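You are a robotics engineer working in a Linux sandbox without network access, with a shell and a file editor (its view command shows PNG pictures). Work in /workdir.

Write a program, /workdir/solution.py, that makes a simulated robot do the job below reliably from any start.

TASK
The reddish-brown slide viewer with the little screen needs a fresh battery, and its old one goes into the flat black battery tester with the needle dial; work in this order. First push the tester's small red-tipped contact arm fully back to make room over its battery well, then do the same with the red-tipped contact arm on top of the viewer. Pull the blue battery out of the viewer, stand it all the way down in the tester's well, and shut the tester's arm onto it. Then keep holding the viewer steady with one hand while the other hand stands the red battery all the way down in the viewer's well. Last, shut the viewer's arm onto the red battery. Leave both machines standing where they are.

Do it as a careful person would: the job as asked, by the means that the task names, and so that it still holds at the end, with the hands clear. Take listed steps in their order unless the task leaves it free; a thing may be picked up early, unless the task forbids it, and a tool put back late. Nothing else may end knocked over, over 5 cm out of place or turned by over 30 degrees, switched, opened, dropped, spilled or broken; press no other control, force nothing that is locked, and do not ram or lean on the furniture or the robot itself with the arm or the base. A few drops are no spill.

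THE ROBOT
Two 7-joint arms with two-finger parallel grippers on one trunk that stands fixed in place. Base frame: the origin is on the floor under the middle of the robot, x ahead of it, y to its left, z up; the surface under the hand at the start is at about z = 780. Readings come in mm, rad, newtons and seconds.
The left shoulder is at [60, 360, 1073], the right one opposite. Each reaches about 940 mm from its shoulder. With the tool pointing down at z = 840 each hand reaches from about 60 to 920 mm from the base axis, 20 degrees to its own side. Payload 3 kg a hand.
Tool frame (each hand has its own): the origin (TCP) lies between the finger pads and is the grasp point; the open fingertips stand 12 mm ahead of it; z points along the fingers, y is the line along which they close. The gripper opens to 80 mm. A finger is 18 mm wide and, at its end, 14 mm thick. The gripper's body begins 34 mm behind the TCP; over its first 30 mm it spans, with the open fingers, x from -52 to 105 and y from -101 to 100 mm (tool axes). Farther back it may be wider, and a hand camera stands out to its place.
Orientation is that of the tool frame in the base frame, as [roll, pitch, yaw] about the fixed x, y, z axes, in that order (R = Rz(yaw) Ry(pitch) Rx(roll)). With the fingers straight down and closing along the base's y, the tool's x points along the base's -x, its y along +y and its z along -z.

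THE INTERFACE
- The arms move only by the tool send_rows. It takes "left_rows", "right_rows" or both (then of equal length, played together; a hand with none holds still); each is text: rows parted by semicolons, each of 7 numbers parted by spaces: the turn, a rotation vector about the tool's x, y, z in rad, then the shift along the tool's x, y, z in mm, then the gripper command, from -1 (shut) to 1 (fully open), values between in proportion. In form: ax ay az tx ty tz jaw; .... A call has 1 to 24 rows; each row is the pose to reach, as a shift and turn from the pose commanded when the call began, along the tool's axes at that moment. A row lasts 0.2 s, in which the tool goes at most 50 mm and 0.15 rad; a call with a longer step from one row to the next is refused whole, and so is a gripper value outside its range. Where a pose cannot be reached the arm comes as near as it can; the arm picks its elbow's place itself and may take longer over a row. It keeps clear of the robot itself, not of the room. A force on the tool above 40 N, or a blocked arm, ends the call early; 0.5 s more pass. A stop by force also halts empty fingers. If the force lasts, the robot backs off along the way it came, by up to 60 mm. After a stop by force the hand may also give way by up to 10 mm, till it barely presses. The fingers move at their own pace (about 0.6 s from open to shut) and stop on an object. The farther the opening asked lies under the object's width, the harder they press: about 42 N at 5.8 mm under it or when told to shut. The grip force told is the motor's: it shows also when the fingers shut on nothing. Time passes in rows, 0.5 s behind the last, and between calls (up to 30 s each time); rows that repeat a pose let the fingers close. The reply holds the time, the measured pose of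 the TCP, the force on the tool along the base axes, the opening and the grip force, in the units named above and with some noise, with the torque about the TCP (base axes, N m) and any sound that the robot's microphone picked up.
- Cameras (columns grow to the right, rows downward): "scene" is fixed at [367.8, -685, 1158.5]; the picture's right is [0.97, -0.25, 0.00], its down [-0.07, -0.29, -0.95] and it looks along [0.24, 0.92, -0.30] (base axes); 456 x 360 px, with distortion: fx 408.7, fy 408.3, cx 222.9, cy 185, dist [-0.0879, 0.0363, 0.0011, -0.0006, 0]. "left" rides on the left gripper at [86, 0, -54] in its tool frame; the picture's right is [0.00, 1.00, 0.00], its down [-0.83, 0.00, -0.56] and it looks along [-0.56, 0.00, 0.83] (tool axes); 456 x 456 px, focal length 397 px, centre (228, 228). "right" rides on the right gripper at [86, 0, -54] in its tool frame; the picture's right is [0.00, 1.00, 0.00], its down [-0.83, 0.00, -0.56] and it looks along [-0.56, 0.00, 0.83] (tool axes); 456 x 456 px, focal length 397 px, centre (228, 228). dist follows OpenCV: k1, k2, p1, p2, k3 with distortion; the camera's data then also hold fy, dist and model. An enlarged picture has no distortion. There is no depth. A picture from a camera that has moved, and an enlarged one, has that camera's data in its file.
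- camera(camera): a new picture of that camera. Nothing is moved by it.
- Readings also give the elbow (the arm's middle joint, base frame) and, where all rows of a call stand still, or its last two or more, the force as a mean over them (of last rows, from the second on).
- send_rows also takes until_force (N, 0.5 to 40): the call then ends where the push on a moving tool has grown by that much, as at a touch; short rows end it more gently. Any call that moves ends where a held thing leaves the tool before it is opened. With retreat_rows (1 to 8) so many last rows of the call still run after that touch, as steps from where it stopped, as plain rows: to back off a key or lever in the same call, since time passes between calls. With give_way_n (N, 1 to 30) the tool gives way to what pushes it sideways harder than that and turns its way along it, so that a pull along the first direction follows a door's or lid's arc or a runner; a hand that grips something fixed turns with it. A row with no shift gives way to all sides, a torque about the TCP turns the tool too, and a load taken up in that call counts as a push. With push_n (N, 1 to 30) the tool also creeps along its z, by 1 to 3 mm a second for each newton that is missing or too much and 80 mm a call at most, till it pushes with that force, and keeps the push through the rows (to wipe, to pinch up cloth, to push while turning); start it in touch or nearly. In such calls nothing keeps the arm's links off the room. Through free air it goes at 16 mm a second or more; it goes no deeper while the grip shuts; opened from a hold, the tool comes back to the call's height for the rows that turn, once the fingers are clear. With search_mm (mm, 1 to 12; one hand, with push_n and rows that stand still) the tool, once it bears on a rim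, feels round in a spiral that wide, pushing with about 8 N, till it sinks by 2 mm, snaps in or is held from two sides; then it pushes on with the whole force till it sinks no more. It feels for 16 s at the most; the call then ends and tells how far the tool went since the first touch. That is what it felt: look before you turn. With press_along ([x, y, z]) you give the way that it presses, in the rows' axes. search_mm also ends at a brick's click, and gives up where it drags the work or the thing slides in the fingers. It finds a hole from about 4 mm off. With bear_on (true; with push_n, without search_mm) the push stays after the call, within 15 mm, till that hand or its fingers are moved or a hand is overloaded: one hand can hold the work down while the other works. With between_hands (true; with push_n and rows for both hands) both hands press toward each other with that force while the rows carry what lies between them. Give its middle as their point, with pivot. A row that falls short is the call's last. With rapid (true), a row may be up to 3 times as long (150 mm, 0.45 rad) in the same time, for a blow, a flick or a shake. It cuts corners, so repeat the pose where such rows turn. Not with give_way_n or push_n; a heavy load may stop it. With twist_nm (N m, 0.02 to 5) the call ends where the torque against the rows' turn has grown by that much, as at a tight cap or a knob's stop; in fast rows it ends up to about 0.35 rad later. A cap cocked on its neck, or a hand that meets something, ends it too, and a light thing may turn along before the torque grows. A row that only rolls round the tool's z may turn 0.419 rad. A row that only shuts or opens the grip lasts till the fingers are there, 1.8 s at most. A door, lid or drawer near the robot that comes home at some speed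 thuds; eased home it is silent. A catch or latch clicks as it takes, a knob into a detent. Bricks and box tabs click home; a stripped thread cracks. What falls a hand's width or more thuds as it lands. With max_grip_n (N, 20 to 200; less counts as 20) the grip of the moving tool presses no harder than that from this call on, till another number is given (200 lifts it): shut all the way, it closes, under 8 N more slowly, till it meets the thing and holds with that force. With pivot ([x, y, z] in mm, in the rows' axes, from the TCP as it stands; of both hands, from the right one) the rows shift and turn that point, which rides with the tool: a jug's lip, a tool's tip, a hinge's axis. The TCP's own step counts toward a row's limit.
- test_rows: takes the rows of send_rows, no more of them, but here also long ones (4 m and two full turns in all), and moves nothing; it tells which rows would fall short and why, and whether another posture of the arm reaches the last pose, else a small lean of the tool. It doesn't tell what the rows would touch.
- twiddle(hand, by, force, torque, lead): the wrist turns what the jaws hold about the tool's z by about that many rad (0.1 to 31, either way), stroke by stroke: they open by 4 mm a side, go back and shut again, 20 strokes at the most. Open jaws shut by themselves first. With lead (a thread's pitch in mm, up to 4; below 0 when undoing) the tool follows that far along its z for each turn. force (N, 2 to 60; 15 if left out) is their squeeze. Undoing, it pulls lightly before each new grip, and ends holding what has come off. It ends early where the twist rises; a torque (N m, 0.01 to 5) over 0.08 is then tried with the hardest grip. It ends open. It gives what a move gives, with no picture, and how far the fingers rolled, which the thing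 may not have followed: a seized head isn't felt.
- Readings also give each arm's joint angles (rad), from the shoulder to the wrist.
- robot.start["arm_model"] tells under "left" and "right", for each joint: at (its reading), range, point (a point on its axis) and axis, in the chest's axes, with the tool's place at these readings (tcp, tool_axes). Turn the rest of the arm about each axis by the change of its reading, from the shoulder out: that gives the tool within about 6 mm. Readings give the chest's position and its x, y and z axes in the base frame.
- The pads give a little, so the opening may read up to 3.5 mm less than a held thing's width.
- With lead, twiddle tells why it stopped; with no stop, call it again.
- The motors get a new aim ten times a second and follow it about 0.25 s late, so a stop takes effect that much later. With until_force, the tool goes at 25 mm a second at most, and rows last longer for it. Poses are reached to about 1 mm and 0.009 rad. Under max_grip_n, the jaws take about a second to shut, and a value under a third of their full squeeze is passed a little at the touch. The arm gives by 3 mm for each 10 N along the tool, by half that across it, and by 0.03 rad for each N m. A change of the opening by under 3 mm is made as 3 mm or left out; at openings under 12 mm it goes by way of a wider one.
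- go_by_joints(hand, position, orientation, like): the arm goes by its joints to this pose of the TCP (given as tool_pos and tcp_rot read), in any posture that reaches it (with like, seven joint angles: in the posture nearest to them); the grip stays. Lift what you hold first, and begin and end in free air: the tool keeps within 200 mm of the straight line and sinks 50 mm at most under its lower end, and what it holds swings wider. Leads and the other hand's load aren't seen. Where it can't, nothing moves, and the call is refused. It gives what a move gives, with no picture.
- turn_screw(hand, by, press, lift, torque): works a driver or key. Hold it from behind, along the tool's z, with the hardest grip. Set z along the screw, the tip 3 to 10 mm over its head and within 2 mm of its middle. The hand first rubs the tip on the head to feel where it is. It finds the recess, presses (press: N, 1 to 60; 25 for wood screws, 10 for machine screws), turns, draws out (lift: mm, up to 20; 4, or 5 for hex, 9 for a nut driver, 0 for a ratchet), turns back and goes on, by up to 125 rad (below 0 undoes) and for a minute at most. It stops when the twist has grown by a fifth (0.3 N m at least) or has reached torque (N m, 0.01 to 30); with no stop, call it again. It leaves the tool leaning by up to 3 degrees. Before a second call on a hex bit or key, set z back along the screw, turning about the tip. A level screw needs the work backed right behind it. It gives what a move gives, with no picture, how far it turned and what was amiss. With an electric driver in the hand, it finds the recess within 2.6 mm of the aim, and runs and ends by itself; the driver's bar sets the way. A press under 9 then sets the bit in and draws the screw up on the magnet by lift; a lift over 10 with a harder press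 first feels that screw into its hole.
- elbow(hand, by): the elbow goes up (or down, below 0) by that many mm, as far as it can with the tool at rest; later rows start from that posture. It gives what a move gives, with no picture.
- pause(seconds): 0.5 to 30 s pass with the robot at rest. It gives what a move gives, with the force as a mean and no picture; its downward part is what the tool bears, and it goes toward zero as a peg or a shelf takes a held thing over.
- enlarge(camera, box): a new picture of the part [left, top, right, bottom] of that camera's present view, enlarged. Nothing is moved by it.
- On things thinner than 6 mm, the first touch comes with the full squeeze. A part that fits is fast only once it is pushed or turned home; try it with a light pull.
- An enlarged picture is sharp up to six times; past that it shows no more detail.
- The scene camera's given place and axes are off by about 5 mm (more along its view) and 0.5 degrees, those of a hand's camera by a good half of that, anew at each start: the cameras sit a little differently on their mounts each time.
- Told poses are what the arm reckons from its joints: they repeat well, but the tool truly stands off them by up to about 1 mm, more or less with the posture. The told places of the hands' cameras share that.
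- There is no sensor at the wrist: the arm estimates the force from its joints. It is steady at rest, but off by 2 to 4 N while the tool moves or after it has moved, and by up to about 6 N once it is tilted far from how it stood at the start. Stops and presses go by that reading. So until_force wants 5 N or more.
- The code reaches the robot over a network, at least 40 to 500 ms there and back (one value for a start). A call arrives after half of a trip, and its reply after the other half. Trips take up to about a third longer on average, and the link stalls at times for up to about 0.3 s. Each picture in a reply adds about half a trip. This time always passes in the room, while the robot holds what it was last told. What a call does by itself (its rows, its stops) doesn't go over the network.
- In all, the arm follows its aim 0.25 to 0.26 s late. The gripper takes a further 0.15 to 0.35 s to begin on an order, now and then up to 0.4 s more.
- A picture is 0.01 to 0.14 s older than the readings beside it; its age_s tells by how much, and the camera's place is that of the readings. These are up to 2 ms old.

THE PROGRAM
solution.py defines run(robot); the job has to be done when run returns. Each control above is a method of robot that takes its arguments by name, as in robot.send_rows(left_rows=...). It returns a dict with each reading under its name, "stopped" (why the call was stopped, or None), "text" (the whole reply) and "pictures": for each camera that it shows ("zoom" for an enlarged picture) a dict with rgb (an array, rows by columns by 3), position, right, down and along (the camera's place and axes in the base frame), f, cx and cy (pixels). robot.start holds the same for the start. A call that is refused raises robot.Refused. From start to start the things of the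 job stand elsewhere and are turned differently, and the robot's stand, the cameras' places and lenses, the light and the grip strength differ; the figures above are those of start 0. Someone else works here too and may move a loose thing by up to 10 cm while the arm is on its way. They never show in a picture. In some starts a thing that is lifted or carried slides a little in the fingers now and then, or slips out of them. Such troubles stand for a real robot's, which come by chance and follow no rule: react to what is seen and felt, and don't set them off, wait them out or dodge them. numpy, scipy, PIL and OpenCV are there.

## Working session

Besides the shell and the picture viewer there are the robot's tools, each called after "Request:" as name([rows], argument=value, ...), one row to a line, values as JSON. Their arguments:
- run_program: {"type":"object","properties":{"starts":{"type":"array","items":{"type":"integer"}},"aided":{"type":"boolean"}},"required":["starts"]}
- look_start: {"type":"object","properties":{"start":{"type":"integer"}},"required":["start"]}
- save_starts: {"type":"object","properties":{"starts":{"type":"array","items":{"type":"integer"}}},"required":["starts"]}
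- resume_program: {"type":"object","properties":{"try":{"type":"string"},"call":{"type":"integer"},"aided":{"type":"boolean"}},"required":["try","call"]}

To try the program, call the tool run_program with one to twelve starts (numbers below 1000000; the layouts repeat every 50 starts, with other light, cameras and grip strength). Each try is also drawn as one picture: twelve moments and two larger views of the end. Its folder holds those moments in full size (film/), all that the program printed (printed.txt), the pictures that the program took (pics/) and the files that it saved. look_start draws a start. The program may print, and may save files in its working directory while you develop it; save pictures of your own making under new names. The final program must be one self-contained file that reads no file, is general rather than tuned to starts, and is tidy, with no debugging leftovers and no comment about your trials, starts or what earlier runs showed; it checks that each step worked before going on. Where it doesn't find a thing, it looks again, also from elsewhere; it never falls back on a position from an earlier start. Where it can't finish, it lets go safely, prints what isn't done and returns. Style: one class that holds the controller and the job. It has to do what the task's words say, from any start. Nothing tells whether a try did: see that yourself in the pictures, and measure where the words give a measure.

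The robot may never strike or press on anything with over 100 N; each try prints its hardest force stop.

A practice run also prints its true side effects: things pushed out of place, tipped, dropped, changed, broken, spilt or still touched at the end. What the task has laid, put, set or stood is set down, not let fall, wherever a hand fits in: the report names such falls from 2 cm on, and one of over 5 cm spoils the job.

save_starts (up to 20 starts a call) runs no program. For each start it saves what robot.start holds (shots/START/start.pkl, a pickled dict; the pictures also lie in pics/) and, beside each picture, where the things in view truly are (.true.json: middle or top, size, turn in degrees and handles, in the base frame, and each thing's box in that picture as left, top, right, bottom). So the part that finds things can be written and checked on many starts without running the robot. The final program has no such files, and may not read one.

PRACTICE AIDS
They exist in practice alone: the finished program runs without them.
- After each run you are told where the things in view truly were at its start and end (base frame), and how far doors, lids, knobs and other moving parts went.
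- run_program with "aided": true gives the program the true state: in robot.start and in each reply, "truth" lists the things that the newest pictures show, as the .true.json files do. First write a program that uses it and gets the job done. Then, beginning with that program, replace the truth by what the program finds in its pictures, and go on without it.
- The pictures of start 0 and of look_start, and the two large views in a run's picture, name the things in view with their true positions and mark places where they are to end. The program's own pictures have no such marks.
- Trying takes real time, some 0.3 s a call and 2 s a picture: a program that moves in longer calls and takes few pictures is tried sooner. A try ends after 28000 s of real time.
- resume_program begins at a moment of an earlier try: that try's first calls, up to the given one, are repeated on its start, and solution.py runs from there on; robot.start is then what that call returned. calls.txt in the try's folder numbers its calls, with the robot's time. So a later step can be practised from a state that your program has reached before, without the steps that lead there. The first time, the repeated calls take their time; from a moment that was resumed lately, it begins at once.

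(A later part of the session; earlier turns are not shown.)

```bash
            ok=B and 'pose' in fit and np.linalg.norm(fit['pose'][:3]-B[0]['centre'])<10
            O[f'S {tag} {bool(B)} {bool(ok)}'].append((fit['shown'],fit['share'],np.linalg.norm(fit['pose'][:2]-B[0]['centre'][:2]) if ok else 0,fit.get('pose',[0]*5)[4],0,key))
pickle.dump(O,open(f'/tmp/O{sys.argv[1]}.pkl','wb'))
E
cat > t_show.py <<'E'
import pickle,numpy as np,collections
O=collections.defaultdict(list)
for i in(0,1):
    for k,v in pickle.load(open(f'/tmp/O{i}.pkl','rb')).items(): O[k]+=v
for k in sorted(O):
    a=np.array([r[:5] for r in O[k]]);q=lambda c:'%.2f/%.2f/%.2f'%tuple(np.percentile(a[:,c],[0,50,100]))
    print(f'{k:22s}{len(a):3d} shown {q(0)} share {q(1)} | {q(2)} | {q(3)} | {q(4)}',O[k][a[:,1].argmin()][5][4:])
E
export OMP_NUM_THREADS=1; time (python3 t_all.py 0 & python3 t_all.py 1; wait); python3 t_show.py
```

```text
A tester False         12 shown 30.00/32.59/36.00 share 0.47/0.83/0.97 | -6.57/-3.80/5.50 | 0.27/1.03/3.42 | 0.00/0.00/0.00 start9/24_right_tester_after
A tester True          12 shown 28.92/32.57/33.87 share 0.46/0.72/0.97 | -1.54/-1.17/-0.22 | 4.43/4.56/4.76 | 0.00/0.00/0.00 start22/11_right_tester_after
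A viewer False         11 shown 31.49/32.68/36.00 share 0.45/0.74/0.91 | -2.34/-0.99/0.83 | 0.53/1.34/4.35 | 0.00/0.00/0.00 start62/34_right_viewer_after
A viewer True          12 shown 30.29/32.51/36.00 share 0.65/0.76/0.97 | -2.44/-0.49/0.32 | 3.90/4.57/4.82 | 0.00/0.00/0.00 start62/14_right_viewer_after
L blue before          12 shown 55.00/58.00/60.00 share 0.50/0.79/0.89 | -7.06/-1.80/-0.34 | -1.36/0.53/2.34 | -0.87/-0.49/8.25 start5/19_left_tester_before
L blue lifted          12 shown 54.00/57.57/61.00 share 0.52/0.75/0.88 | -3.04/-1.33/5.84 | -8.49/0.43/1.80 | -2.60/-0.20/12.37 start39/18_right_None_lifted
L blue rim             12 shown 27.00/36.00/58.00 share 0.43/0.55/0.70 | -2.78/0.98/8.00 | -7.88/-1.66/1.02 | -14.41/-0.66/18.21 start39/20_right_tester_rim
L red before           11 shown 54.00/58.00/61.00 share 0.43/0.74/0.79 | -2.65/-0.62/3.68 | -7.50/-0.56/0.88 | -0.97/-0.12/3.26 start3/29_right_viewer_before
L red lifted           11 shown 56.00/58.00/61.00 share 0.39/0.80/0.88 | -2.32/-1.03/3.78 | -8.13/-0.39/1.03 | -0.54/-0.00/4.00 start8/27_right_None_lifted
L red rim              11 shown 30.00/38.00/60.00 share 0.46/0.66/0.84 | -1.95/-0.76/7.19 | -5.03/-0.21/0.76 | -2.75/0.20/5.05 start8/30_right_viewer_rim
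M tester after         24 shown 75.00/124.00/130.00 share 0.80/0.89/0.96 | 0.19/1.04/2.06 | -0.41/-0.02/0.56 | -0.85/0.36/1.38 start22/11_right_tester_after
M tester before        34 shown 56.00/108.50/167.00 share 0.74/0.89/0.98 | 0.32/1.03/2.48 | -0.44/0.10/0.41 | -0.98/0.15/1.27 start22/19_right_tester_before
M tester holder         2 shown 111.00/112.00/113.00 share 0.84/0.87/0.90 | 2.26/2.48/2.69 | -0.23/-0.17/-0.12 | 0.03/0.21/0.40 start62/22_left_tester_holder
M tester placed        11 shown 116.00/127.00/128.00 share 0.87/0.97/0.98 | 0.57/0.95/2.11 | -0.35/0.02/0.30 | -0.65/0.06/0.61 start5/21_left_tester_placed
M tester rim           11 shown 87.00/104.00/126.00 share 0.62/0.78/0.90 | 0.52/0.98/1.74 | -0.43/0.05/0.31 | -0.75/-0.01/0.65 start22/20_right_tester_rim
M viewer after         23 shown 23.00/63.00/84.00 share 0.77/0.90/0.99 | 0.27/1.16/1.92 | -0.40/-0.14/0.18 | -0.99/-0.10/0.59 start5/34_left_viewer_after
M viewer before        45 shown 17.00/59.00/104.00 share 0.37/0.92/1.00 | 0.23/1.08/3.44 | -0.61/-0.17/0.11 | -0.85/-0.04/4.38 start6/13_right_viewer_before
M viewer holder         3 shown 21.00/22.00/80.00 share 0.88/1.00/1.00 | 0.97/1.30/1.42 | -0.12/0.00/0.00 | 0.30/0.33/0.42 start4/12_right_viewer_holder
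M viewer placed        11 shown 51.00/56.00/86.00 share 0.80/0.91/0.93 | 0.12/0.67/1.66 | -0.36/-0.21/-0.03 | -0.87/-0.28/0.45 start8/31_right_viewer_placed
M viewer rim           10 shown 48.00/63.50/83.00 share 0.47/0.74/0.92 | 0.16/1.08/2.56 | -0.63/-0.38/-0.19 | -0.99/0.00/1.34 start22/30_right_viewer_rim
S before True False     9 shown 0.00/0.00/23.94 share 0.00/0.00/0.18 | 0.00/0.00/0.00 | 0.00/0.00/1.57 | 0.00/0.00/0.00 start0/25_right_red_before
S before True True      3 shown 58.00/67.75/67.97 share 0.74/0.78/0.84 | 0.28/1.74/2.28 | 0.00/0.00/0.00 | 0.00/0.00/0.00 start7/25_right_red_before
S survey True False    20 shown 0.00/41.17/58.10 share 0.00/0.35/0.47 | 0.00/0.00/0.00 | 0.00/1.57/1.57 | 0.00/0.00/0.00 start6/01_right_all_survey
S survey True True      4 shown 29.90/47.54/52.38 share 0.81/0.86/0.98 | 1.12/2.19/3.21 | 0.00/0.00/0.00 | 0.00/0.00/0.00 start8/02_left_all_survey
W tester False         12 shown 17.61/18.30/34.12 share 0.00/0.06/0.12 | 0.00/0.00/0.00 | 0.00/0.00/0.00 | 0.00/0.00/0.00 start3/11_right_tester_after
W tester True          23 shown 22.00/27.00/42.00 share 0.45/0.60/0.75 | 0.00/0.00/0.00 | 0.00/0.00/0.00 | 0.00/0.00/0.00 start9/23_right_tester_before
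W viewer True          46 shown 17.48/28.50/39.97 share 0.35/0.69/0.88 | 0.00/0.00/0.00 | 0.00/0.00/0.00 | 0.00/0.00/0.00 start22/16_right_viewer_before
real	0m20.312s
user	0m34.193s
sys	0m0.769s
```

```bash
cd /workdir; ls; wc -l src/*; cat src/00_head.py src/10_kin.py
```

```text
__pycache__
dev
lay.py
mk.sh
mont.py
pics
runs
shots
solution.py
src
src_v1
start0
  182 src/00_head.py
  136 src/10_kin.py
  159 src/20_plan.py
  163 src/30_move.py
  218 src/40_see.py
  125 src/50_look.py
  207 src/60_job.py
    2 src/90_run.py
 1192 total
"""Move a slide viewer's old battery into a battery tester and give the viewer a fresh one.

Lengths are in mm, angles in rad. Each machine has a frame of its own: the origin is on the table
under the middle of its well, X runs along the hinge of its contact arm, away from its body, and Y
points to the post that carries the arm.
"""
import cv2
import numpy as np
from scipy.ndimage import gaussian_filter1d
from scipy.spatial.transform import Rotation

UP = np.array([0.0, 0.0, 1.0])
HANDS = ("left", "right")
OTHER = {"left": "right", "right": "left"}
SIDE = {"left": 1, "right": -1}
TABLE = 780.0

BODY = {"tester": ((-105, -45, 0), (25, 35, 40)), "viewer": ((-105, -60, 0), (23, 25, 75))}
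CONTROL = {"tester": ((-83, -39, 40), (-41, -11, 52)), "viewer": ((-20, -88, 16), (20, -60, 56))}
TOP = {"tester": 40.0, "viewer": 75.0}
FLOOR = {"tester": 15.0, "viewer": 45.0}
CELL_RADIUS, CELL_LENGTH = 13.0, 50.0
GRIP_HEIGHT = 45.5
POST_Y = 20.4
TIP_NEAR, TIP_FAR = 28.0, 41.5
ARM_SHUT, ARM_OPEN = np.radians(1.8), np.radians(100)
FINGER_END = np.array([(x, y, 12.0) for x in (-9, 9) for y in (-14, 14)])
ARM_SURFACE = np.array([(x, y, 5) for x in range(-8, 9) for y in np.linspace(TIP_NEAR, TIP_FAR, 14)]
                       + [(x, y, 2) for x in (-5, 0, 5) for y in range(8, 28, 3)])
CELL_GAP = 38.0
CAMERA_PLACE, CAMERA_TILT = np.array([86.0, 0.0, -54.0]), 0.598
HOLD_FORCE = 18.0
GRIPS = np.array([(lean, spin) for lean in (0.03, 0.15, 0.3, 0.45, 0.6) for spin in (np.pi, 0)])

# A tint weighs the red, green and blue of a picture; marks are rectangles on a machine's top.
BRIGHT, SILVER = np.full(3, 1 / 3), np.array([-0.7, 0, 1])
TINT = {"red": np.array([1.0, -1, 0]), "blue": np.array([-1.0, 0, 1])}
VIVID = {"red": 0.85, "blue": 0.3}
PAINT = {"tester": -BRIGHT, "viewer": np.array([1.0, -2, 1])}
WELL_MARKS = [((-14.5, -14.5), (14.5, 14.5), -BRIGHT), ((-9.1, -21.6), (9.1, -15.4), BRIGHT)]
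MARKS = {"tester": WELL_MARKS + [((-97, -5), (-27, 29), BRIGHT), ((-89.7, 20.1), (-34.3, 25.4), -BRIGHT)],
         "viewer": WELL_MARKS + [((-92, -3.4), (-36.1, 3.4), -BRIGHT)]}
LABEL_FOOT, LABEL_HEAD, CAP, OUTLINE = 3.0, 36.9, 47.8, 12.65
TIP_CORNERS = np.array([(x, y, z) for x in (-8, 8) for y in (28, 41) for z in (0.2, 4.4)])
GRID = 2.5
LOOKOUTS = [("right", 590, -190), ("left", 590, 140), ("right", 440, -330), ("left", 440, 260), ("right", 450, -30),
            ("right", 700, -300), ("left", 700, 30)]
NUDGES = [(0, 0, 0), (0, 1.3, 0), (0, -1.3, 0), (1.3, 0, 0), (-1.3, 0, 0), (0, 2.6, 0), (0, -2.6, 0)]


def about_z(angle):
    return Rotation.from_euler("z", angle).as_matrix()


def attitude(heading, lean, spin):
    """Tool axes, fingers down, wrist leaning toward heading; spin 0 puts the camera on that side."""
    angles = np.stack(np.broadcast_arrays(heading, np.pi + lean, np.pi + spin), -1)
    return Rotation.from_euler("ZYZ", angles.reshape(-1, 3)).as_matrix().reshape(angles.shape[:-1] + (3, 3))


def combinations(*values):
    """Every combination of the given values, one a row."""
    return np.stack(np.meshgrid(*values, indexing="ij"), -1).reshape(-1, len(values))


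def grip_offset(turns):
    """From the TCP to the foot of a standing battery held by its head; a leaning hand stands back a little."""
    forward = turns[..., 2] * [1, 1, 0]
    return 8 * forward - GRIP_HEIGHT * UP


def hinge(name):
    return np.array([0.0, POST_Y, FLOOR[name] + CELL_LENGTH])


def arm_axes(angle):
    """Rows: along the hinge, along the contact arm, and the way it opens (machine frame)."""
    return np.array([[1, 0, 0], [0, -np.cos(angle), np.sin(angle)], [0, np.sin(angle), np.cos(angle)]])


def ball_gaps(centres, radii, others, other_radii):
    """Least gap between each set of balls in centres (..., n, 3) and all the other balls."""
    middle = others.reshape(-1, 3).mean(0)
    a, b = (centres - middle).astype("f4"), (others.reshape(-1, 3) - middle).astype("f4")
    squares = a.reshape(-1, 3) @ (-2 * b.T)
    squares += (b * b).sum(1)
    squares += (a * a).sum(-1).reshape(-1, 1)
    spans = np.sqrt(np.maximum(squares, 0, out=squares), out=squares)
    spans -= np.resize(other_radii, len(b)).astype("f4")
    return (spans.min(1).reshape(a.shape[:-1]) - radii).min(-1)




def cheapest(ways):
    return sorted(ways, key=lambda way: way["cost"])


def favour(ways, others):
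    """The ways, of which those are made dear that share their hand and grip with none of the others."""
    shared = {(way["hand"], *way["grip"]) for way in others}
    return [dict(way, cost=way["cost"] + 40 * ((way["hand"], *way["grip"]) not in shared)) for way in ways]


def strokes(corners, tint, spacing=None):
    """A line through the corners as strokes (start, end, tint); the tint is stronger on their left."""
    corners = np.array(corners, float)
    if spacing:
        counts = np.ceil(np.linalg.norm(np.diff(corners, axis=0), axis=1) / spacing).astype(int)
        corners = np.vstack([np.linspace(a, b, n, endpoint=False) for a, b, n in zip(corners, corners[1:], counts)]
                            + [corners[-1]])
    return np.stack([corners[:-1], corners[1:], np.tile(tint, (len(corners) - 1, 1))], 1)


def placed(figure, origin, axes):
    return np.concatenate([origin + figure[:, :2] @ axes.T, figure[:, 2:]], 1)


def top_figure(name, spacing):
    """The outlines of the marks on a machine's top, in its own frame."""
    z = TOP[name]
    return np.vstack([strokes([(a, b, z), (c, b, z), (c, d, z), (a, d, z), (a, b, z)], tint, spacing)
                      for (a, b), (c, d), tint in MARKS[name]])


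def cell_axes(pose):
    """A battery's pose is (x, y, z of its middle, heading, tilt); the third of these axes points to its head."""
    return Rotation.from_euler("ZY", pose[3:]).as_matrix()


def cell_pose(foot, axis):
    return np.r_[foot + axis * CELL_LENGTH / 2, np.arctan2(axis[1], axis[0]), np.arccos(np.clip(axis[2], -1, 1))]


def cell_ends(pose):
    """A battery's foot and the direction to its head."""
    axis = cell_axes(pose)[:, 2]
    return pose[:3] - axis * CELL_LENGTH / 2, axis


def cell_figure(colour, pose, eye):
    """The outlines of a battery's label and silver head as seen from eye."""
    axes, foot = cell_axes(pose), cell_ends(pose)[0]
    x, y, z = (eye - foot) @ axes
    half = np.arccos(min(CELL_RADIUS / np.hypot(x, y), 0.99))
    far = 2 * np.pi - half if z > CAP else -half

    def line(corners, counts, tint):
        angle, height = np.vstack([np.linspace(a, b, n, endpoint=False) for a, b, n in zip(corners, corners[1:], counts)]
                                  + [corners[-1]]).T
        angle = angle + np.arctan2(y, x)
        return strokes(np.c_[OUTLINE * np.cos(angle), OUTLINE * np.sin(angle), height], tint)

    label = [(-half, LABEL_FOOT), (half, LABEL_FOOT), (half, LABEL_HEAD), (-half, LABEL_HEAD), (-half, LABEL_FOOT)]
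    head = [(half, LABEL_HEAD), (half, CAP), (far, CAP), (far, LABEL_HEAD)]
    return placed(np.vstack([line(label, (14, 10, 14, 10), TINT[colour]), line(head, (3, 14, 3), SILVER)]), foot, axes)


def sample(image, pixels):
    maps = pixels.reshape(-1, pixels.shape[-2], 2).astype("f4")
    return cv2.remap(image, maps, None, cv2.INTER_LINEAR, borderMode=cv2.BORDER_REPLICATE).reshape(pixels.shape[:-1] + (3,))


def across(ends):
    """Middles of strokes in a picture, and the directions to their left."""
    way = ends[..., 1, :] - ends[..., 0, :]
    return ends.mean(-2), way[..., ::-1] * [1, -1] / (np.linalg.norm(way, axis=-1, keepdims=True) + 1e-9)


def solve(misfits, trust, values, prior, spread, tolerance):
    """Robust least squares: values within about spread of prior at which the misfits, in pixels, vanish."""
    for _ in range(5):
        now = misfits(values)
        slopes = np.stack([(misfits(values + 1e-3 * step) - now) * 1e3 for step in np.diag(spread)])
        weighted = slopes * trust / (1 + (now / tolerance) ** 2) ** 2
        pull = weighted @ now + (values - prior) / np.maximum(spread, 1e-6)
        values = values - spread * np.linalg.solve(weighted @ slopes.T + np.eye(len(values)), pull)
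    return values


def trusted(fit, shown=25, share=0.55):
    return fit["shown"] >= shown and fit["share"] >= share
class BatterySwap:
    def __init__(self, robot):
        self.robot = robot
        self.state = robot.start
        self.random = np.random.default_rng(1)
        self.chain = {hand: self.read_chain(hand) for hand in HANDS}
        self.aim = {hand: self.tool(hand) for hand in HANDS}
        self.jaw = {hand: 1.0 for hand in HANDS}
        self.rest = {hand: self.reach(hand, np.array([[380, 470 * SIDE[hand], 1080]]),
                                      attitude([np.pi], 0, 0))[0][0] for hand in HANDS}
        self.table = TABLE
        self.mount = {hand: np.zeros(6) for hand in HANDS}
        self.machine = {}
        self.angle = {"tester": 0.0, "viewer": ARM_SHUT}
        self.loaded = {"tester": None, "viewer": "blue"}
        self.loose = {}
        self.carried = {hand: None for hand in HANDS}
        self.holding = None

    # ---------------------------------------------------------------- kinematics

    def read_chain(self, hand):
        model = self.state["arm_model"][hand]
        axes, origin = np.array(self.state["chest axes"]), np.array(self.state["chest position"])
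        axis = np.array(model["axis"]) @ axes
        axis /= np.linalg.norm(axis, axis=1, keepdims=True)
        limits = np.array(model["range"]) + [0.16, -0.16]
        limits[3, 0] = 0.62
        return dict(at=np.array(model["at"]), low=limits[:, 0], high=limits[:, 1], axis=axis,
                    cross=np.cross(np.eye(3), axis[:, None]), point=np.array(model["point"]) @ axes + origin,
                    tcp=np.array(model["tcp"]) @ axes + origin,
                    tool=Rotation.from_matrix((np.array(model["tool_axes"]) @ axes).T).as_matrix())

    def forward(self, hand, joints):
        """Points and axes of the joints, the TCP and the tool axes for postures (n, 7)."""
        chain = self.chain[hand]
        turn, shift, points, axes = np.eye(3)[None], np.zeros((len(joints), 3)), [], []
        for j, cross in enumerate(chain["cross"]):
            points.append(turn @ chain["point"][j] + shift)
            angle = (joints[:, j] - chain["at"][j])[:, None, None]
            turn = turn @ (np.eye(3) + np.sin(angle) * cross + (1 - np.cos(angle)) * (cross @ cross))
            axes.append(turn @ chain["axis"][j])
            shift = points[-1] - turn @ chain["point"][j]
        return np.stack(points, 1), np.stack(axes, 1), turn @ chain["tcp"] + shift, turn @ chain["tool"]

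    def reach(self, hand, places, turns, joints=None, variety=0.0):
        """Postures for n tool poses, and which of the poses they attain; variety scatters elbow and wrist."""
        chain = self.chain[hand]
        if joints is None:
            way = places - chain["point"][0]
            joints = np.tile([0, 0.4, 0, 1.7, 0, 1.0, 0], (len(places), 1))
            joints[:, 0] = -SIDE[hand] * np.arctan2(way[:, 1], way[:, 0])
            swivel, roll = variety * self.random.normal(size=(2, len(places)))
            joints += np.outer(swivel, [-0.8, 0, 1, 0, 0, 0, 0]) + np.outer(roll, [0, 0, 0, 0, 2, 0, 0])
            _, axes, _, tool = self.forward(hand, joints)
            rest = tool.transpose(0, 2, 1) @ turns
            roll = np.arctan2(rest[:, 1, 0] - rest[:, 0, 1], rest[:, 0, 0] + rest[:, 1, 1])
            middle = (chain["low"][6] + chain["high"][6]) / 2
            joints[:, 6] = (roll * np.sum(axes[:, 6] * tool[:, :, 2], 1) - middle + np.pi) % (2 * np.pi) + middle - np.pi
        joints, busy = np.clip(joints, chain["low"], chain["high"]), np.arange(len(places))
        for _ in range(25):
            if not len(busy):
                break
            points, axes, tcp, tool = self.forward(hand, joints[busy])
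            twist = Rotation.from_matrix(turns[busy] @ tool.transpose(0, 2, 1)).as_rotvec()
            error = np.hstack([(places[busy] - tcp) / 300, twist])
            motion = np.concatenate([np.cross(axes, tcp[:, None] - points) / 300, axes], 2)
            step = motion @ np.linalg.solve(motion.transpose(0, 2, 1) @ motion + 0.002 * np.eye(6), error[..., None])
            step = step[..., 0] * np.minimum(1, 0.4 / (np.abs(step).max(1) + 1e-9))
            short = np.abs(error).max(1) > 0.002
            busy = busy[short]
            joints[busy] = np.clip(joints[busy] + step[short], chain["low"], chain["high"])
        return joints, ~np.isin(np.arange(len(places)), busy)

    # ---------------------------------------------------------------- clearances

    def balls(self, hand, joints, gap=0.0, load=None):
        """Balls that cover the arm at postures (n, 7); the first eight are the fingers and their load."""
        side = SIDE[hand]
        parts = [(0, k * (gap / 2 + y), z, r) for k in (-1, 1) for y, z, r in ((7, 3, 11), (12, -14, 12), (16, -27, 12))]
        parts += [(*(load[0] + load[1] * along), 16) if load else (0, 0, 0, 5) for along in (12, 36)]
        parts += [(x, y, -42, 9) for x in (-11, 11) for y in np.linspace(-92, 92, 12)]
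        parts += [(0, y, z, 24) for y in np.linspace(-80, 80, 7) for z in (-59, -84)]
        parts += [(-40, y, z, 14) for y in (-6, 6) for z in (-55, -74)]
        parts += [(45, 0, -84, 12), (65, 0, -75, 12), (92, 0, -64, 26), (0, side * 64, -130, 31), (0, -side * 76, -114, 26)]
        parts += [(0, 0, z, r) for z, r in ((-125, 47), (-160, 50), (-200, 52), (-245, 52))]
        parts = np.array(parts, float)
        points, axes, tcp, tool = self.forward(hand, joints)
        shoulder, upper, elbow, wrist = points[:, 0], points[:, 2], points[:, 3], points[:, 4]
        along, across = side * axes[:, 4], -side * axes[:, 5]
        links = [(wrist + along * a + across * b, r) for a, b, r in (
            (0, 0, 62), (0, 45, 62), (0, 92, 60), (70, 80, 48), (130, 65, 48), (190, 35, 55), (250, 0, 62),
            (310, 0, 65), (370, 0, 65))]
        links += [(elbow + axes[:, 3] * k, 66) for k in (-50, 50)]
        links += [(shoulder + (upper - shoulder) * k, 70) for k in (0.3, 0.6, 0.9)]
        centres = np.concatenate([parts[:, :3] @ tool.transpose(0, 2, 1) + tcp[:, None],
                                  np.stack([centre for centre, _ in links], 1)], 1)
        return centres, np.r_[parts[:, 3], [radius for _, radius in links]]

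    def present_balls(self, hand, joints=None):
        joints = self.joints(hand)[None] if joints is None else joints
        return self.balls(hand, joints, self.state[hand + "_gripper_width"], self.carried[hand])

    def frame(self, name):
        return self.machine[name][:3], about_z(self.machine[name][3])

    def boxes(self):
        """What stands on the table, as (owner, part, origin, axes, low corner, high corner)."""
        found = []
        for name in self.machine:
            origin, axes = self.frame(name)
            pivot = hinge(name)
            parts = {"body": BODY[name], "control": CONTROL[name], "post": ((-9, 17, 0), (9, 24, pivot[2] + 4))}
            if self.loaded[name]:
                parts["cell"] = ((-13, -13, 0), (13, 13, pivot[2]))
            found += [(name, part, origin, axes, *corners) for part, corners in parts.items()]
            found.append((name, "arm", origin + axes @ pivot, axes @ arm_axes(self.angle[name]).T,
                          (-8, 0, 0), (8, TIP_FAR, 6)))
        return found + [(colour, "cell", pose[:3], cell_axes(pose), (-15, -15, -25), (15, 15, 27))
                        for colour, pose in self.loose.items()]

    def room_gaps(self, centres, radii, touched=lambda owner, part: False):
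        """Least gap to the room for each set of balls; the fingers may meet the parts that touched names."""
        crowded = np.interp(centres[..., 0] + radii / 2, [770, 785, 850, 860, 920, 960], [0, 55, 55, 85, 85, 260])
        crowded = np.maximum(crowded, np.interp(np.abs(centres[..., 1]), [400, 440], [0, 35]))
        gaps = centres[..., 2] - self.table - crowded
        if touched("table", "top"):
            gaps[..., :8] = np.inf
        gaps = np.minimum(gaps, np.hypot(centres[..., 0], centres[..., 1]) - 130)
        for owner, part, origin, axes, low, high in self.boxes():
            first = 8 if touched(owner, part) else 0
            local = (centres[..., first:, :] - origin) @ axes
            outside = np.linalg.norm(local - np.clip(local, low, high), axis=-1)
            gaps[..., first:] = np.minimum(gaps[..., first:], outside)
        return (gaps - radii).min(-1)
```

```bash
cd /workdir; cat src/20_plan.py src/30_move.py
```

```text
    # ---------------------------------------------------------------- planning

    def feasible(self, hand, turns, paths, costs, touched, variety, gap=0.0, **notes):
        """The ways (fixed tool axes, a path that starts in free air) that the hand can follow, cheapest first."""
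        keep, joints, postures, balls = np.arange(len(turns)), None, [], []
        rooms = np.full(len(turns), np.inf)
        for k in range(paths.shape[1]):
            joints, good = self.reach(hand, paths[keep, k], turns[keep], joints, variety)
            centres, radii = self.balls(hand, joints, gap)
            rooms = np.minimum(rooms, self.room_gaps(centres, radii, touched))
            good &= rooms > 2
            postures, balls = [p[good] for p in postures + [joints]], [b[good] for b in balls + [centres]]
            keep, joints, rooms = keep[good], joints[good], rooms[good]
        chain = self.chain[hand]
        slack = np.min([np.minimum(p - chain["low"], chain["high"] - p).min(1) for p in postures], 0)
        costs = (costs[keep] + 0.5 * np.maximum(12 - rooms, 0) + 25 * np.maximum(0.2 - slack, 0)
                 + 2 * joints[:, 2] ** 2 + joints[:, 4] ** 2)
        return [dict(hand=hand, turn=turns[keep[i]], path=paths[keep[i]], joints=postures[0][i], cost=costs[i],
                     balls=np.stack([b[i] for b in balls]), radii=radii,
                     **{key: values[keep[i]] for key, values in notes.items()}) for i in np.argsort(costs)]

    def ways_to_hold(self, name, hand, effort):
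        """Ways to press the shut fingertips on a free patch of the machine's top."""
        origin, axes = self.frame(name)
        low, high = np.array(BODY[name], float)[:, :2]
        spots = np.clip(self.random.uniform(low, high, (3000 * effort, 2)), low + 11, high - 11)
        slot = (name == "viewer") & (np.abs(spots[:, 1]) < 8)
        spots = spots[~slot & ((spots[:, 0] < -35) | (spots[:, 1] < -35))]
        heading, lean = self.random.uniform((0, 0.15), (2 * np.pi, 1.35), (len(spots), 2)).T
        turns = attitude(heading, lean, self.random.choice([0, np.pi], len(spots)))
        edge = 12 * turns[:, :, 2] - 9 * turns[:, :, 0] * np.sign(turns[:, 2:, 0])
        places = origin + np.c_[spots, np.full(len(spots), TOP[name])] @ axes.T - edge
        costs = 4 * lean ** 2 + 0.06 * np.abs(spots - (low + high) / 2).sum(1)
        return self.feasible(hand, turns, np.stack([places + 50 * UP, places], 1), costs,
                             lambda owner, part: (owner, part) == (name, "body"), 0.2 * effort ** 0.7, name=np.full(len(spots), name))

    def push_place(self, name, turn, angle, anchor, spot, opening):
        """TCP at which the shut fingertips meet the arm, their anchor over spot (all in the machine frame)."""
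        axes = arm_axes(angle)
        away = axes[2] * (-1 if opening else 1)
        place = hinge(name) + np.r_[spot, 0] @ axes - anchor
        surface = ARM_SURFACE * [1, 1, 0 if opening else 1] + [0, 0, 0.5]
        starts, way = (hinge(name) + surface @ axes - place) @ turn, away @ turn + 1e-9
        bounds = (np.array([[-9, -14, -12], [9, 14, 12]])[:, None] - starts) / way
        enter, leave = bounds.min(0).max(1), bounds.max(0).min(1)
        return place - away * enter[enter < leave].min()

    def opening_path(self, name, turn):
        """TCP places that bring a fingertip corner under the arm's tip and carry it back to its stop."""
        corners = FINGER_END @ turn.T
        anchor = corners[np.argmax(corners[:, 1] + corners[:, 2])]
        outward = -turn[:, 2] * [1, 1, 0] / np.hypot(*turn[:2, 2])
        bearing = np.degrees(np.arctan2(outward[0], -outward[1]))
        across = np.sign(bearing) * np.interp(abs(bearing), [0, 20, 45, 70, 90], [14, 9, 6.5, 4.5, 3])
        sweep = []
        for angle in np.linspace(self.angle[name], ARM_OPEN + 0.06, 10):
            deeper = 3 * np.clip(angle / 0.4, 0, 1)
            sweep.append(self.push_place(name, turn, angle, anchor, (across - np.sign(across) * deeper, 36 - deeper), True))
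        entry = sweep[0] - 6 * arm_axes(self.angle[name])[2]
        entry[2] = max(entry[2], TOP[name] + 3 - corners[:, 2].min())
        aside = entry + 14 * outward
        return np.array([aside + 65 * UP - 15 * turn[:, 2], aside, entry] + sweep[1:])

    def shutting_path(self, name, turn):
        """TCP places that bring the fingertips behind the arm and carry it down onto the battery."""
        corners = FINGER_END @ turn.T
        weights = np.exp(-(corners[:, 1] + corners[:, 2]) / 4)
        anchor = weights @ corners / weights.sum()
        sweep = [self.push_place(name, turn, angle, anchor, (0, 32 + 3 * np.cos(angle)), False)
                 for angle in np.linspace(self.angle[name], ARM_SHUT, 10)]
        behind = sweep[0] + 7 * arm_axes(self.angle[name])[2]
        return np.array([behind + 50 * UP, behind + 20 * UP, behind] + sweep[1:])

    def ways_to_swing(self, name, opening, effort):
        """Ways for either hand to push the contact arm open or shut."""
        origin, axes = self.frame(name)
        leans = (0.45, 1.05) if opening else (0.03, 0.7)
        bearing, lean = self.random.uniform((-2.1, leans[0]), (2.1, leans[1]), (100 * effort, 2)).T
        spin = self.random.choice([0, np.pi], len(lean))
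        local = attitude(bearing - np.pi / 2, lean, spin)
        make = self.opening_path if opening else self.shutting_path
        paths = origin + np.array([make(name, turn) for turn in local]) @ axes.T
        costs = 4 * (spin == 0) + 8 * np.abs(lean - (0.7 if opening else 0.25))
        return [way for hand in HANDS for way in self.feasible(
            hand, axes @ local, paths[:, [0, 1, 2, 5, 8, 11]], costs,
            lambda owner, part: owner == name and part != "control", 0.15 * effort ** 0.7)]

    def ways_at_well(self, name, effort):
        """Ways to have the fingers round the head of a battery that stands in the well; the carried one, if any."""
        origin, axes = self.frame(name)
        carrier, grips = self.carrier(), GRIPS
        if carrier:
            foot, axis = self.carried[carrier]
            if -foot @ axis < GRIP_HEIGHT - 4:
                return []
            lean = np.arctan2(axis[0], -axis[2])
            grips = np.array([(lean, np.pi), (-lean, 0)])
        grips = np.tile(grips, (90 * effort // len(grips), 1))
        lean, spin = grips.T
        skew = self.random.uniform(-0.44, 0.44, len(grips))
        turns = axes @ attitude(skew - np.pi / 2, lean, spin)
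        places = origin + FLOOR[name] * UP - (turns @ foot if carrier else grip_offset(turns))
        costs = 25 * skew ** 2 + 8 * np.abs(lean - 0.25) + 2 * (spin == 0)
        return [way for hand in ([carrier] if carrier else HANDS) for way in self.feasible(
            hand, turns, places[:, None] + np.outer([85, 40, 0], UP), costs,
            lambda owner, part: owner == name and part != "control", 0.15 * effort ** 0.7, CELL_GAP, grip=grips)]

    def ways_to_pick(self, colour):
        """Ways to grip a loose battery: a standing one by its head, a lying one across it or else by its ends."""
        pose = self.loose[colour]
        foot, axis = cell_ends(pose)
        if axis[2] > 0.5:
            grips = np.tile(GRIPS, (30, 1))
            turns = attitude(self.random.uniform(0, 2 * np.pi, len(grips)), *grips.T)
            kinds = [(turns, foot - grip_offset(turns), grips, 0, 56)]
        else:
            grips = np.c_[self.random.uniform(0.3, 0.9, 200), self.random.choice([0, np.pi], 200)]
            places = foot + np.outer(self.random.uniform(30, 44, 200), axis) + 4 * UP
            kinds = [(attitude(pose[3], *grips.T), places, grips, 0, 48),
                     (attitude(pose[3] + np.pi / 2, [0, 0], [0, np.pi]), pose[:3] + np.outer([4, 4], UP), grips, 30, 70)]
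        return [dict(way, gap=gap) for hand in HANDS for turns, places, grips, cost, gap in kinds for way in self.feasible(
            hand, turns, places[:, None] + np.outer([85, 40, 0], UP), np.full(len(turns), cost),
            lambda owner, part: owner == colour, 0.1, gap, grip=grips)]

    def ways_to_set_down(self, hand, foot, axis):
        """Ways to put a battery (tool frame) on a free patch of the table, upright unless it is held by its ends."""
        upright = abs(axis[1]) < 0.5
        x, y, heading = self.random.uniform((420, -250, 0), (620, 250, 2 * np.pi), (400, 3)).T
        spots = np.c_[x, y, np.full(len(x), self.table + (0 if upright else CELL_RADIUS))]
        room = self.room_gaps(spots[:, None], np.zeros(1), lambda owner, part: owner == "table")
        turns = attitude(heading, np.arctan2(axis[0], -axis[2]) if upright else 0, np.pi)
        paths = (spots - turns @ foot)[:, None] + np.outer([85, 40, 0], UP)
        return self.feasible(hand, turns, paths, 0.02 * np.abs(y) + 0.3 * np.maximum(110 - room, 0),
                             lambda owner, part: False, 0.15, 70)

    def pair_up(self, name, ways_for):
        """The best of the ways together with a hold of the other hand that leaves it room, or (None, None)."""
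        best, chosen = np.inf, (None, None)
        for effort in (1, 5):
            holds = {}
            for way in cheapest(ways_for(effort)):
                if way["cost"] >= best:
                    break
                hand = OTHER[way["hand"]]
                if hand not in holds:
                    holds[hand] = self.ways_to_hold(name, hand, effort) + [self.holding] * self.holds(hand, name)
                options = [hold for hold in holds[hand] if hold["cost"] + way["cost"] < best]
                if not options:
                    continue
                centres, radii = np.stack([hold["balls"][-1] for hold in options]), options[0]["radii"]
                near = np.flatnonzero(ball_gaps(centres[:, ::4], radii[::4], way["balls"][-1], way["radii"]) > 8)
                for i, gap in zip(near, ball_gaps(centres[near], radii, way["balls"], way["radii"])):
                    cost = way["cost"] + options[i]["cost"] + max(28 - gap, 0)
                    if gap > 8 and cost < best:
                        best, chosen = cost, (way, options[i])
            if best < 22:
                break
        return chosen

    # ---------------------------------------------------------------- moving

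    def tool(self, hand):
        return (np.array(self.state[hand + "_tool_pos"], float),
                Rotation.from_euler("xyz", self.state[hand + "_tcp_rot"]).as_matrix())

    def joints(self, hand):
        return np.array(self.state[hand + "_joint angles"], float)

    def carrier(self):
        return next((hand for hand in HANDS if self.carried[hand]), None)

    def holds(self, hand, name=None):
        """Whether the hand bears on a machine, or on the one named."""
        return bool(self.holding) and self.holding["hand"] == hand and name in (None, self.holding["name"])

    def settle_aim(self, hand, reply, place, turn):
        """Keep track of the commanded pose, from which the next rows count. True if the hand got there."""
        self.state = reply
        for side in HANDS:
            if reply[side + "_gripper_width"] < 1.5 * CELL_RADIUS:
                self.carried[side] = None
        reached, axes = self.tool(hand)
        twist = Rotation.from_matrix(axes.T @ turn).magnitude()
        arrived = not reply["stopped"] and np.linalg.norm(reached - place) < 2.5 and twist < 0.03
        self.aim[hand] = (place, turn) if arrived else (reached, axes)
        return arrived

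    def follow(self, hand, places, step=40.0, jaw=None, linger=0, **options):
        """Move through the places in straight lines, at most step mm a row. True if the hand got there."""
        start, turn = self.aim[hand]
        self.jaw[hand] = self.jaw[hand] if jaw is None else jaw
        points = [start]
        for place, most in zip(places, np.resize(step, len(places))):
            count = max(1, int(np.ceil(np.linalg.norm(place - points[-1]) / most)))
            points += list(np.linspace(points[-1], place, count + 1)[1:])
        points = points[1:] + [points[-1]] * linger
        for first in range(0, len(points), 24):
            start, axes = self.aim[hand]
            part = points[first:first + 24]
            twist = Rotation.from_matrix(axes.T @ turn).as_rotvec()
            rows = ";".join(" ".join(f"{value:.4f}" for value in (*twist, *((point - start) @ axes), self.jaw[hand]))
                            for point in part)
            arrived = self.settle_aim(hand, self.robot.send_rows(**{hand + "_rows": rows}, **options), part[-1], turn)
            if self.state["stopped"]:
                return False
        return arrived

    def rise(self, hand, height):
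        """Take the tool straight up to a height, slowly at first."""
        place = self.aim[hand][0]
        lift = max(height - place[2], 0)
        return self.follow(hand, place + np.outer([0.4, 1], UP) * lift, step=[9, 25])

    def set_jaw(self, hand, gap):
        if self.jaw[hand] != gap / 40 - 1:
            self.follow(hand, [], jaw=gap / 40 - 1, linger=1)

    def gaps(self, hand, postures):
        """For each posture, the gap to the room and the gap to the other arm."""
        centres, radii = self.present_balls(hand, postures)
        return np.stack([self.room_gaps(centres, radii), ball_gaps(centres, radii, *self.present_balls(OTHER[hand]))], 1)

    def route(self, hand, goal):
        """Postures to pass on a free way to the goal posture, or None; two random trees grow till they meet."""
        chain, ends = self.chain[hand], np.array([self.joints(hand), goal])
        end_gaps = self.gaps(hand, ends)
        if end_gaps[1].min() < 1:
            return None

        def free_part(a, b):
            postures = np.linspace(a, b, 3 + int(np.abs(b - a).max() / 0.05))
            from_ends = np.abs(postures[:, None] - ends).max(2)[..., None]
            wanted = np.minimum(28, (end_gaps - 3 + 25 * from_ends).min(1))
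            free = np.r_[True, (self.gaps(hand, postures) > wanted).all(1)[1:], False]
            return postures[free.argmin() - 1], free[:-1].all()

        def grow(tree, target):
            branch = min(tree, key=lambda branch: np.linalg.norm(branch[-1] - target))
            posture, arrived = free_part(branch[-1], target)
            if arrived or np.abs(posture - branch[-1]).max() > 0:
                tree.append(branch + [posture])
            return arrived

        trees = [[ends[0]]], [[ends[1]]]
        met = grow(trees[0], goal)
        for turn in range(500):
            if met:
                break
            near, far = trees[turn % 2], trees[1 - turn % 2]
            tip = near[self.random.integers(len(near))][-1]
            target = tip + self.random.uniform(0, 0.6) * (self.rest[hand] - tip) + self.random.normal(0, 0.15, 7)
            grow(near, np.clip(target, chain["low"], chain["high"]))
            met = grow(far, near[-1][-1])
        if not met:
            return None
        passed, stops = trees[0][-1] + trees[1][-1][::-1], [ends[0]]
        while len(passed) > 1:
            last = next(i for i in range(len(passed) - 1, 0, -1) if i == 1 or free_part(passed[0], passed[i])[1])
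            passed = passed[last:]
            stops.append(passed[0])
        return stops[1:]

    def hop(self, hand, goal, pose=None):
        """Go to the posture on a straight line in joint space, in parts where the tool would stray or sink."""
        start = self.joints(hand)
        _, _, places, turns = self.forward(hand, np.linspace(start, goal, 11))
        stray = np.linalg.norm(places - np.linspace(places[0], places[-1], 11), axis=1).max()
        if stray > 170 or places[:, 2].min() < places[[0, -1], 2].min() - 35:
            return self.hop(hand, (start + goal) / 2) and self.hop(hand, goal, pose)
        place, turn = pose or (places[-1], turns[-1])
        try:
            reply = self.robot.go_by_joints(hand=hand, position=place.tolist(), like=goal.tolist(),
                                            orientation=Rotation.from_matrix(turn).as_euler("xyz").tolist())
        except self.robot.Refused:
            return False
        return self.settle_aim(hand, reply, place, turn)

    def go(self, hand, goal, pose=None):
        stops = self.route(hand, goal)
        return stops is not None and all(self.hop(hand, stop) for stop in stops[:-1]) and self.hop(hand, goal, pose)

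    def park(self, hand):
        """Take the arm to its own side, the other one first if that one bars the way."""
        if np.abs(self.joints(hand) - self.rest[hand]).max() < 0.2 or self.go(hand, self.rest[hand]):
            return True
        other = OTHER[hand]
        return not self.holds(other) and self.go(other, self.rest[other]) and self.go(hand, self.rest[hand])

    def take_up(self, way):
        """Bring the hand to the start of a way, sending the other arm aside if it is idle and too near."""
        hand, other, pose = way["hand"], OTHER[way["hand"]], (way["path"][0], way["turn"])
        if self.holds(other):
            return self.go(hand, way["joints"], pose)
        roomy = ball_gaps(way["balls"], way["radii"], *self.present_balls(other)).min() > 30
        return roomy and self.go(hand, way["joints"], pose) or self.park(other) and self.go(hand, way["joints"], pose)

    def hold(self, way):
        """Press one hand's fingertips on a machine's top and leave them bearing on it."""
        hand, name = way["hand"], way["name"]
        self.set_jaw(hand, 0)
        spot = way["path"][-1] - self.machine[name][:3]
        if not (self.take_up(way) and self.check_machine(self.view(hand), name)):
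            return False
        spot = spot + self.machine[name][:3]
        self.holding = dict(way, cost=0)
        self.follow(hand, [spot + 20 * UP], step=30)
        self.follow(hand, [spot + 5 * UP, spot - 5 * UP], step=[5, 2.5], until_force=7)
        if abs(self.tool(hand)[0][2] - spot[2]) > 3.5:
            return False
        self.follow(hand, [], linger=4, push_n=HOLD_FORCE, bear_on=True, press_along=(-way["turn"][2]).tolist())
        self.holding["balls"] = self.present_balls(hand)[0]
        return self.still_held()

    def still_held(self):
        return bool(self.holding) and self.state[self.holding["hand"] + "_wrist_force"][2] > 0.4 * HOLD_FORCE

    def let_go(self):
        if self.holding:
            hand, height, self.holding = self.holding["hand"], self.holding["path"][0, 2], None
            self.aim[hand] = self.tool(hand)
            self.rise(hand, height)
```

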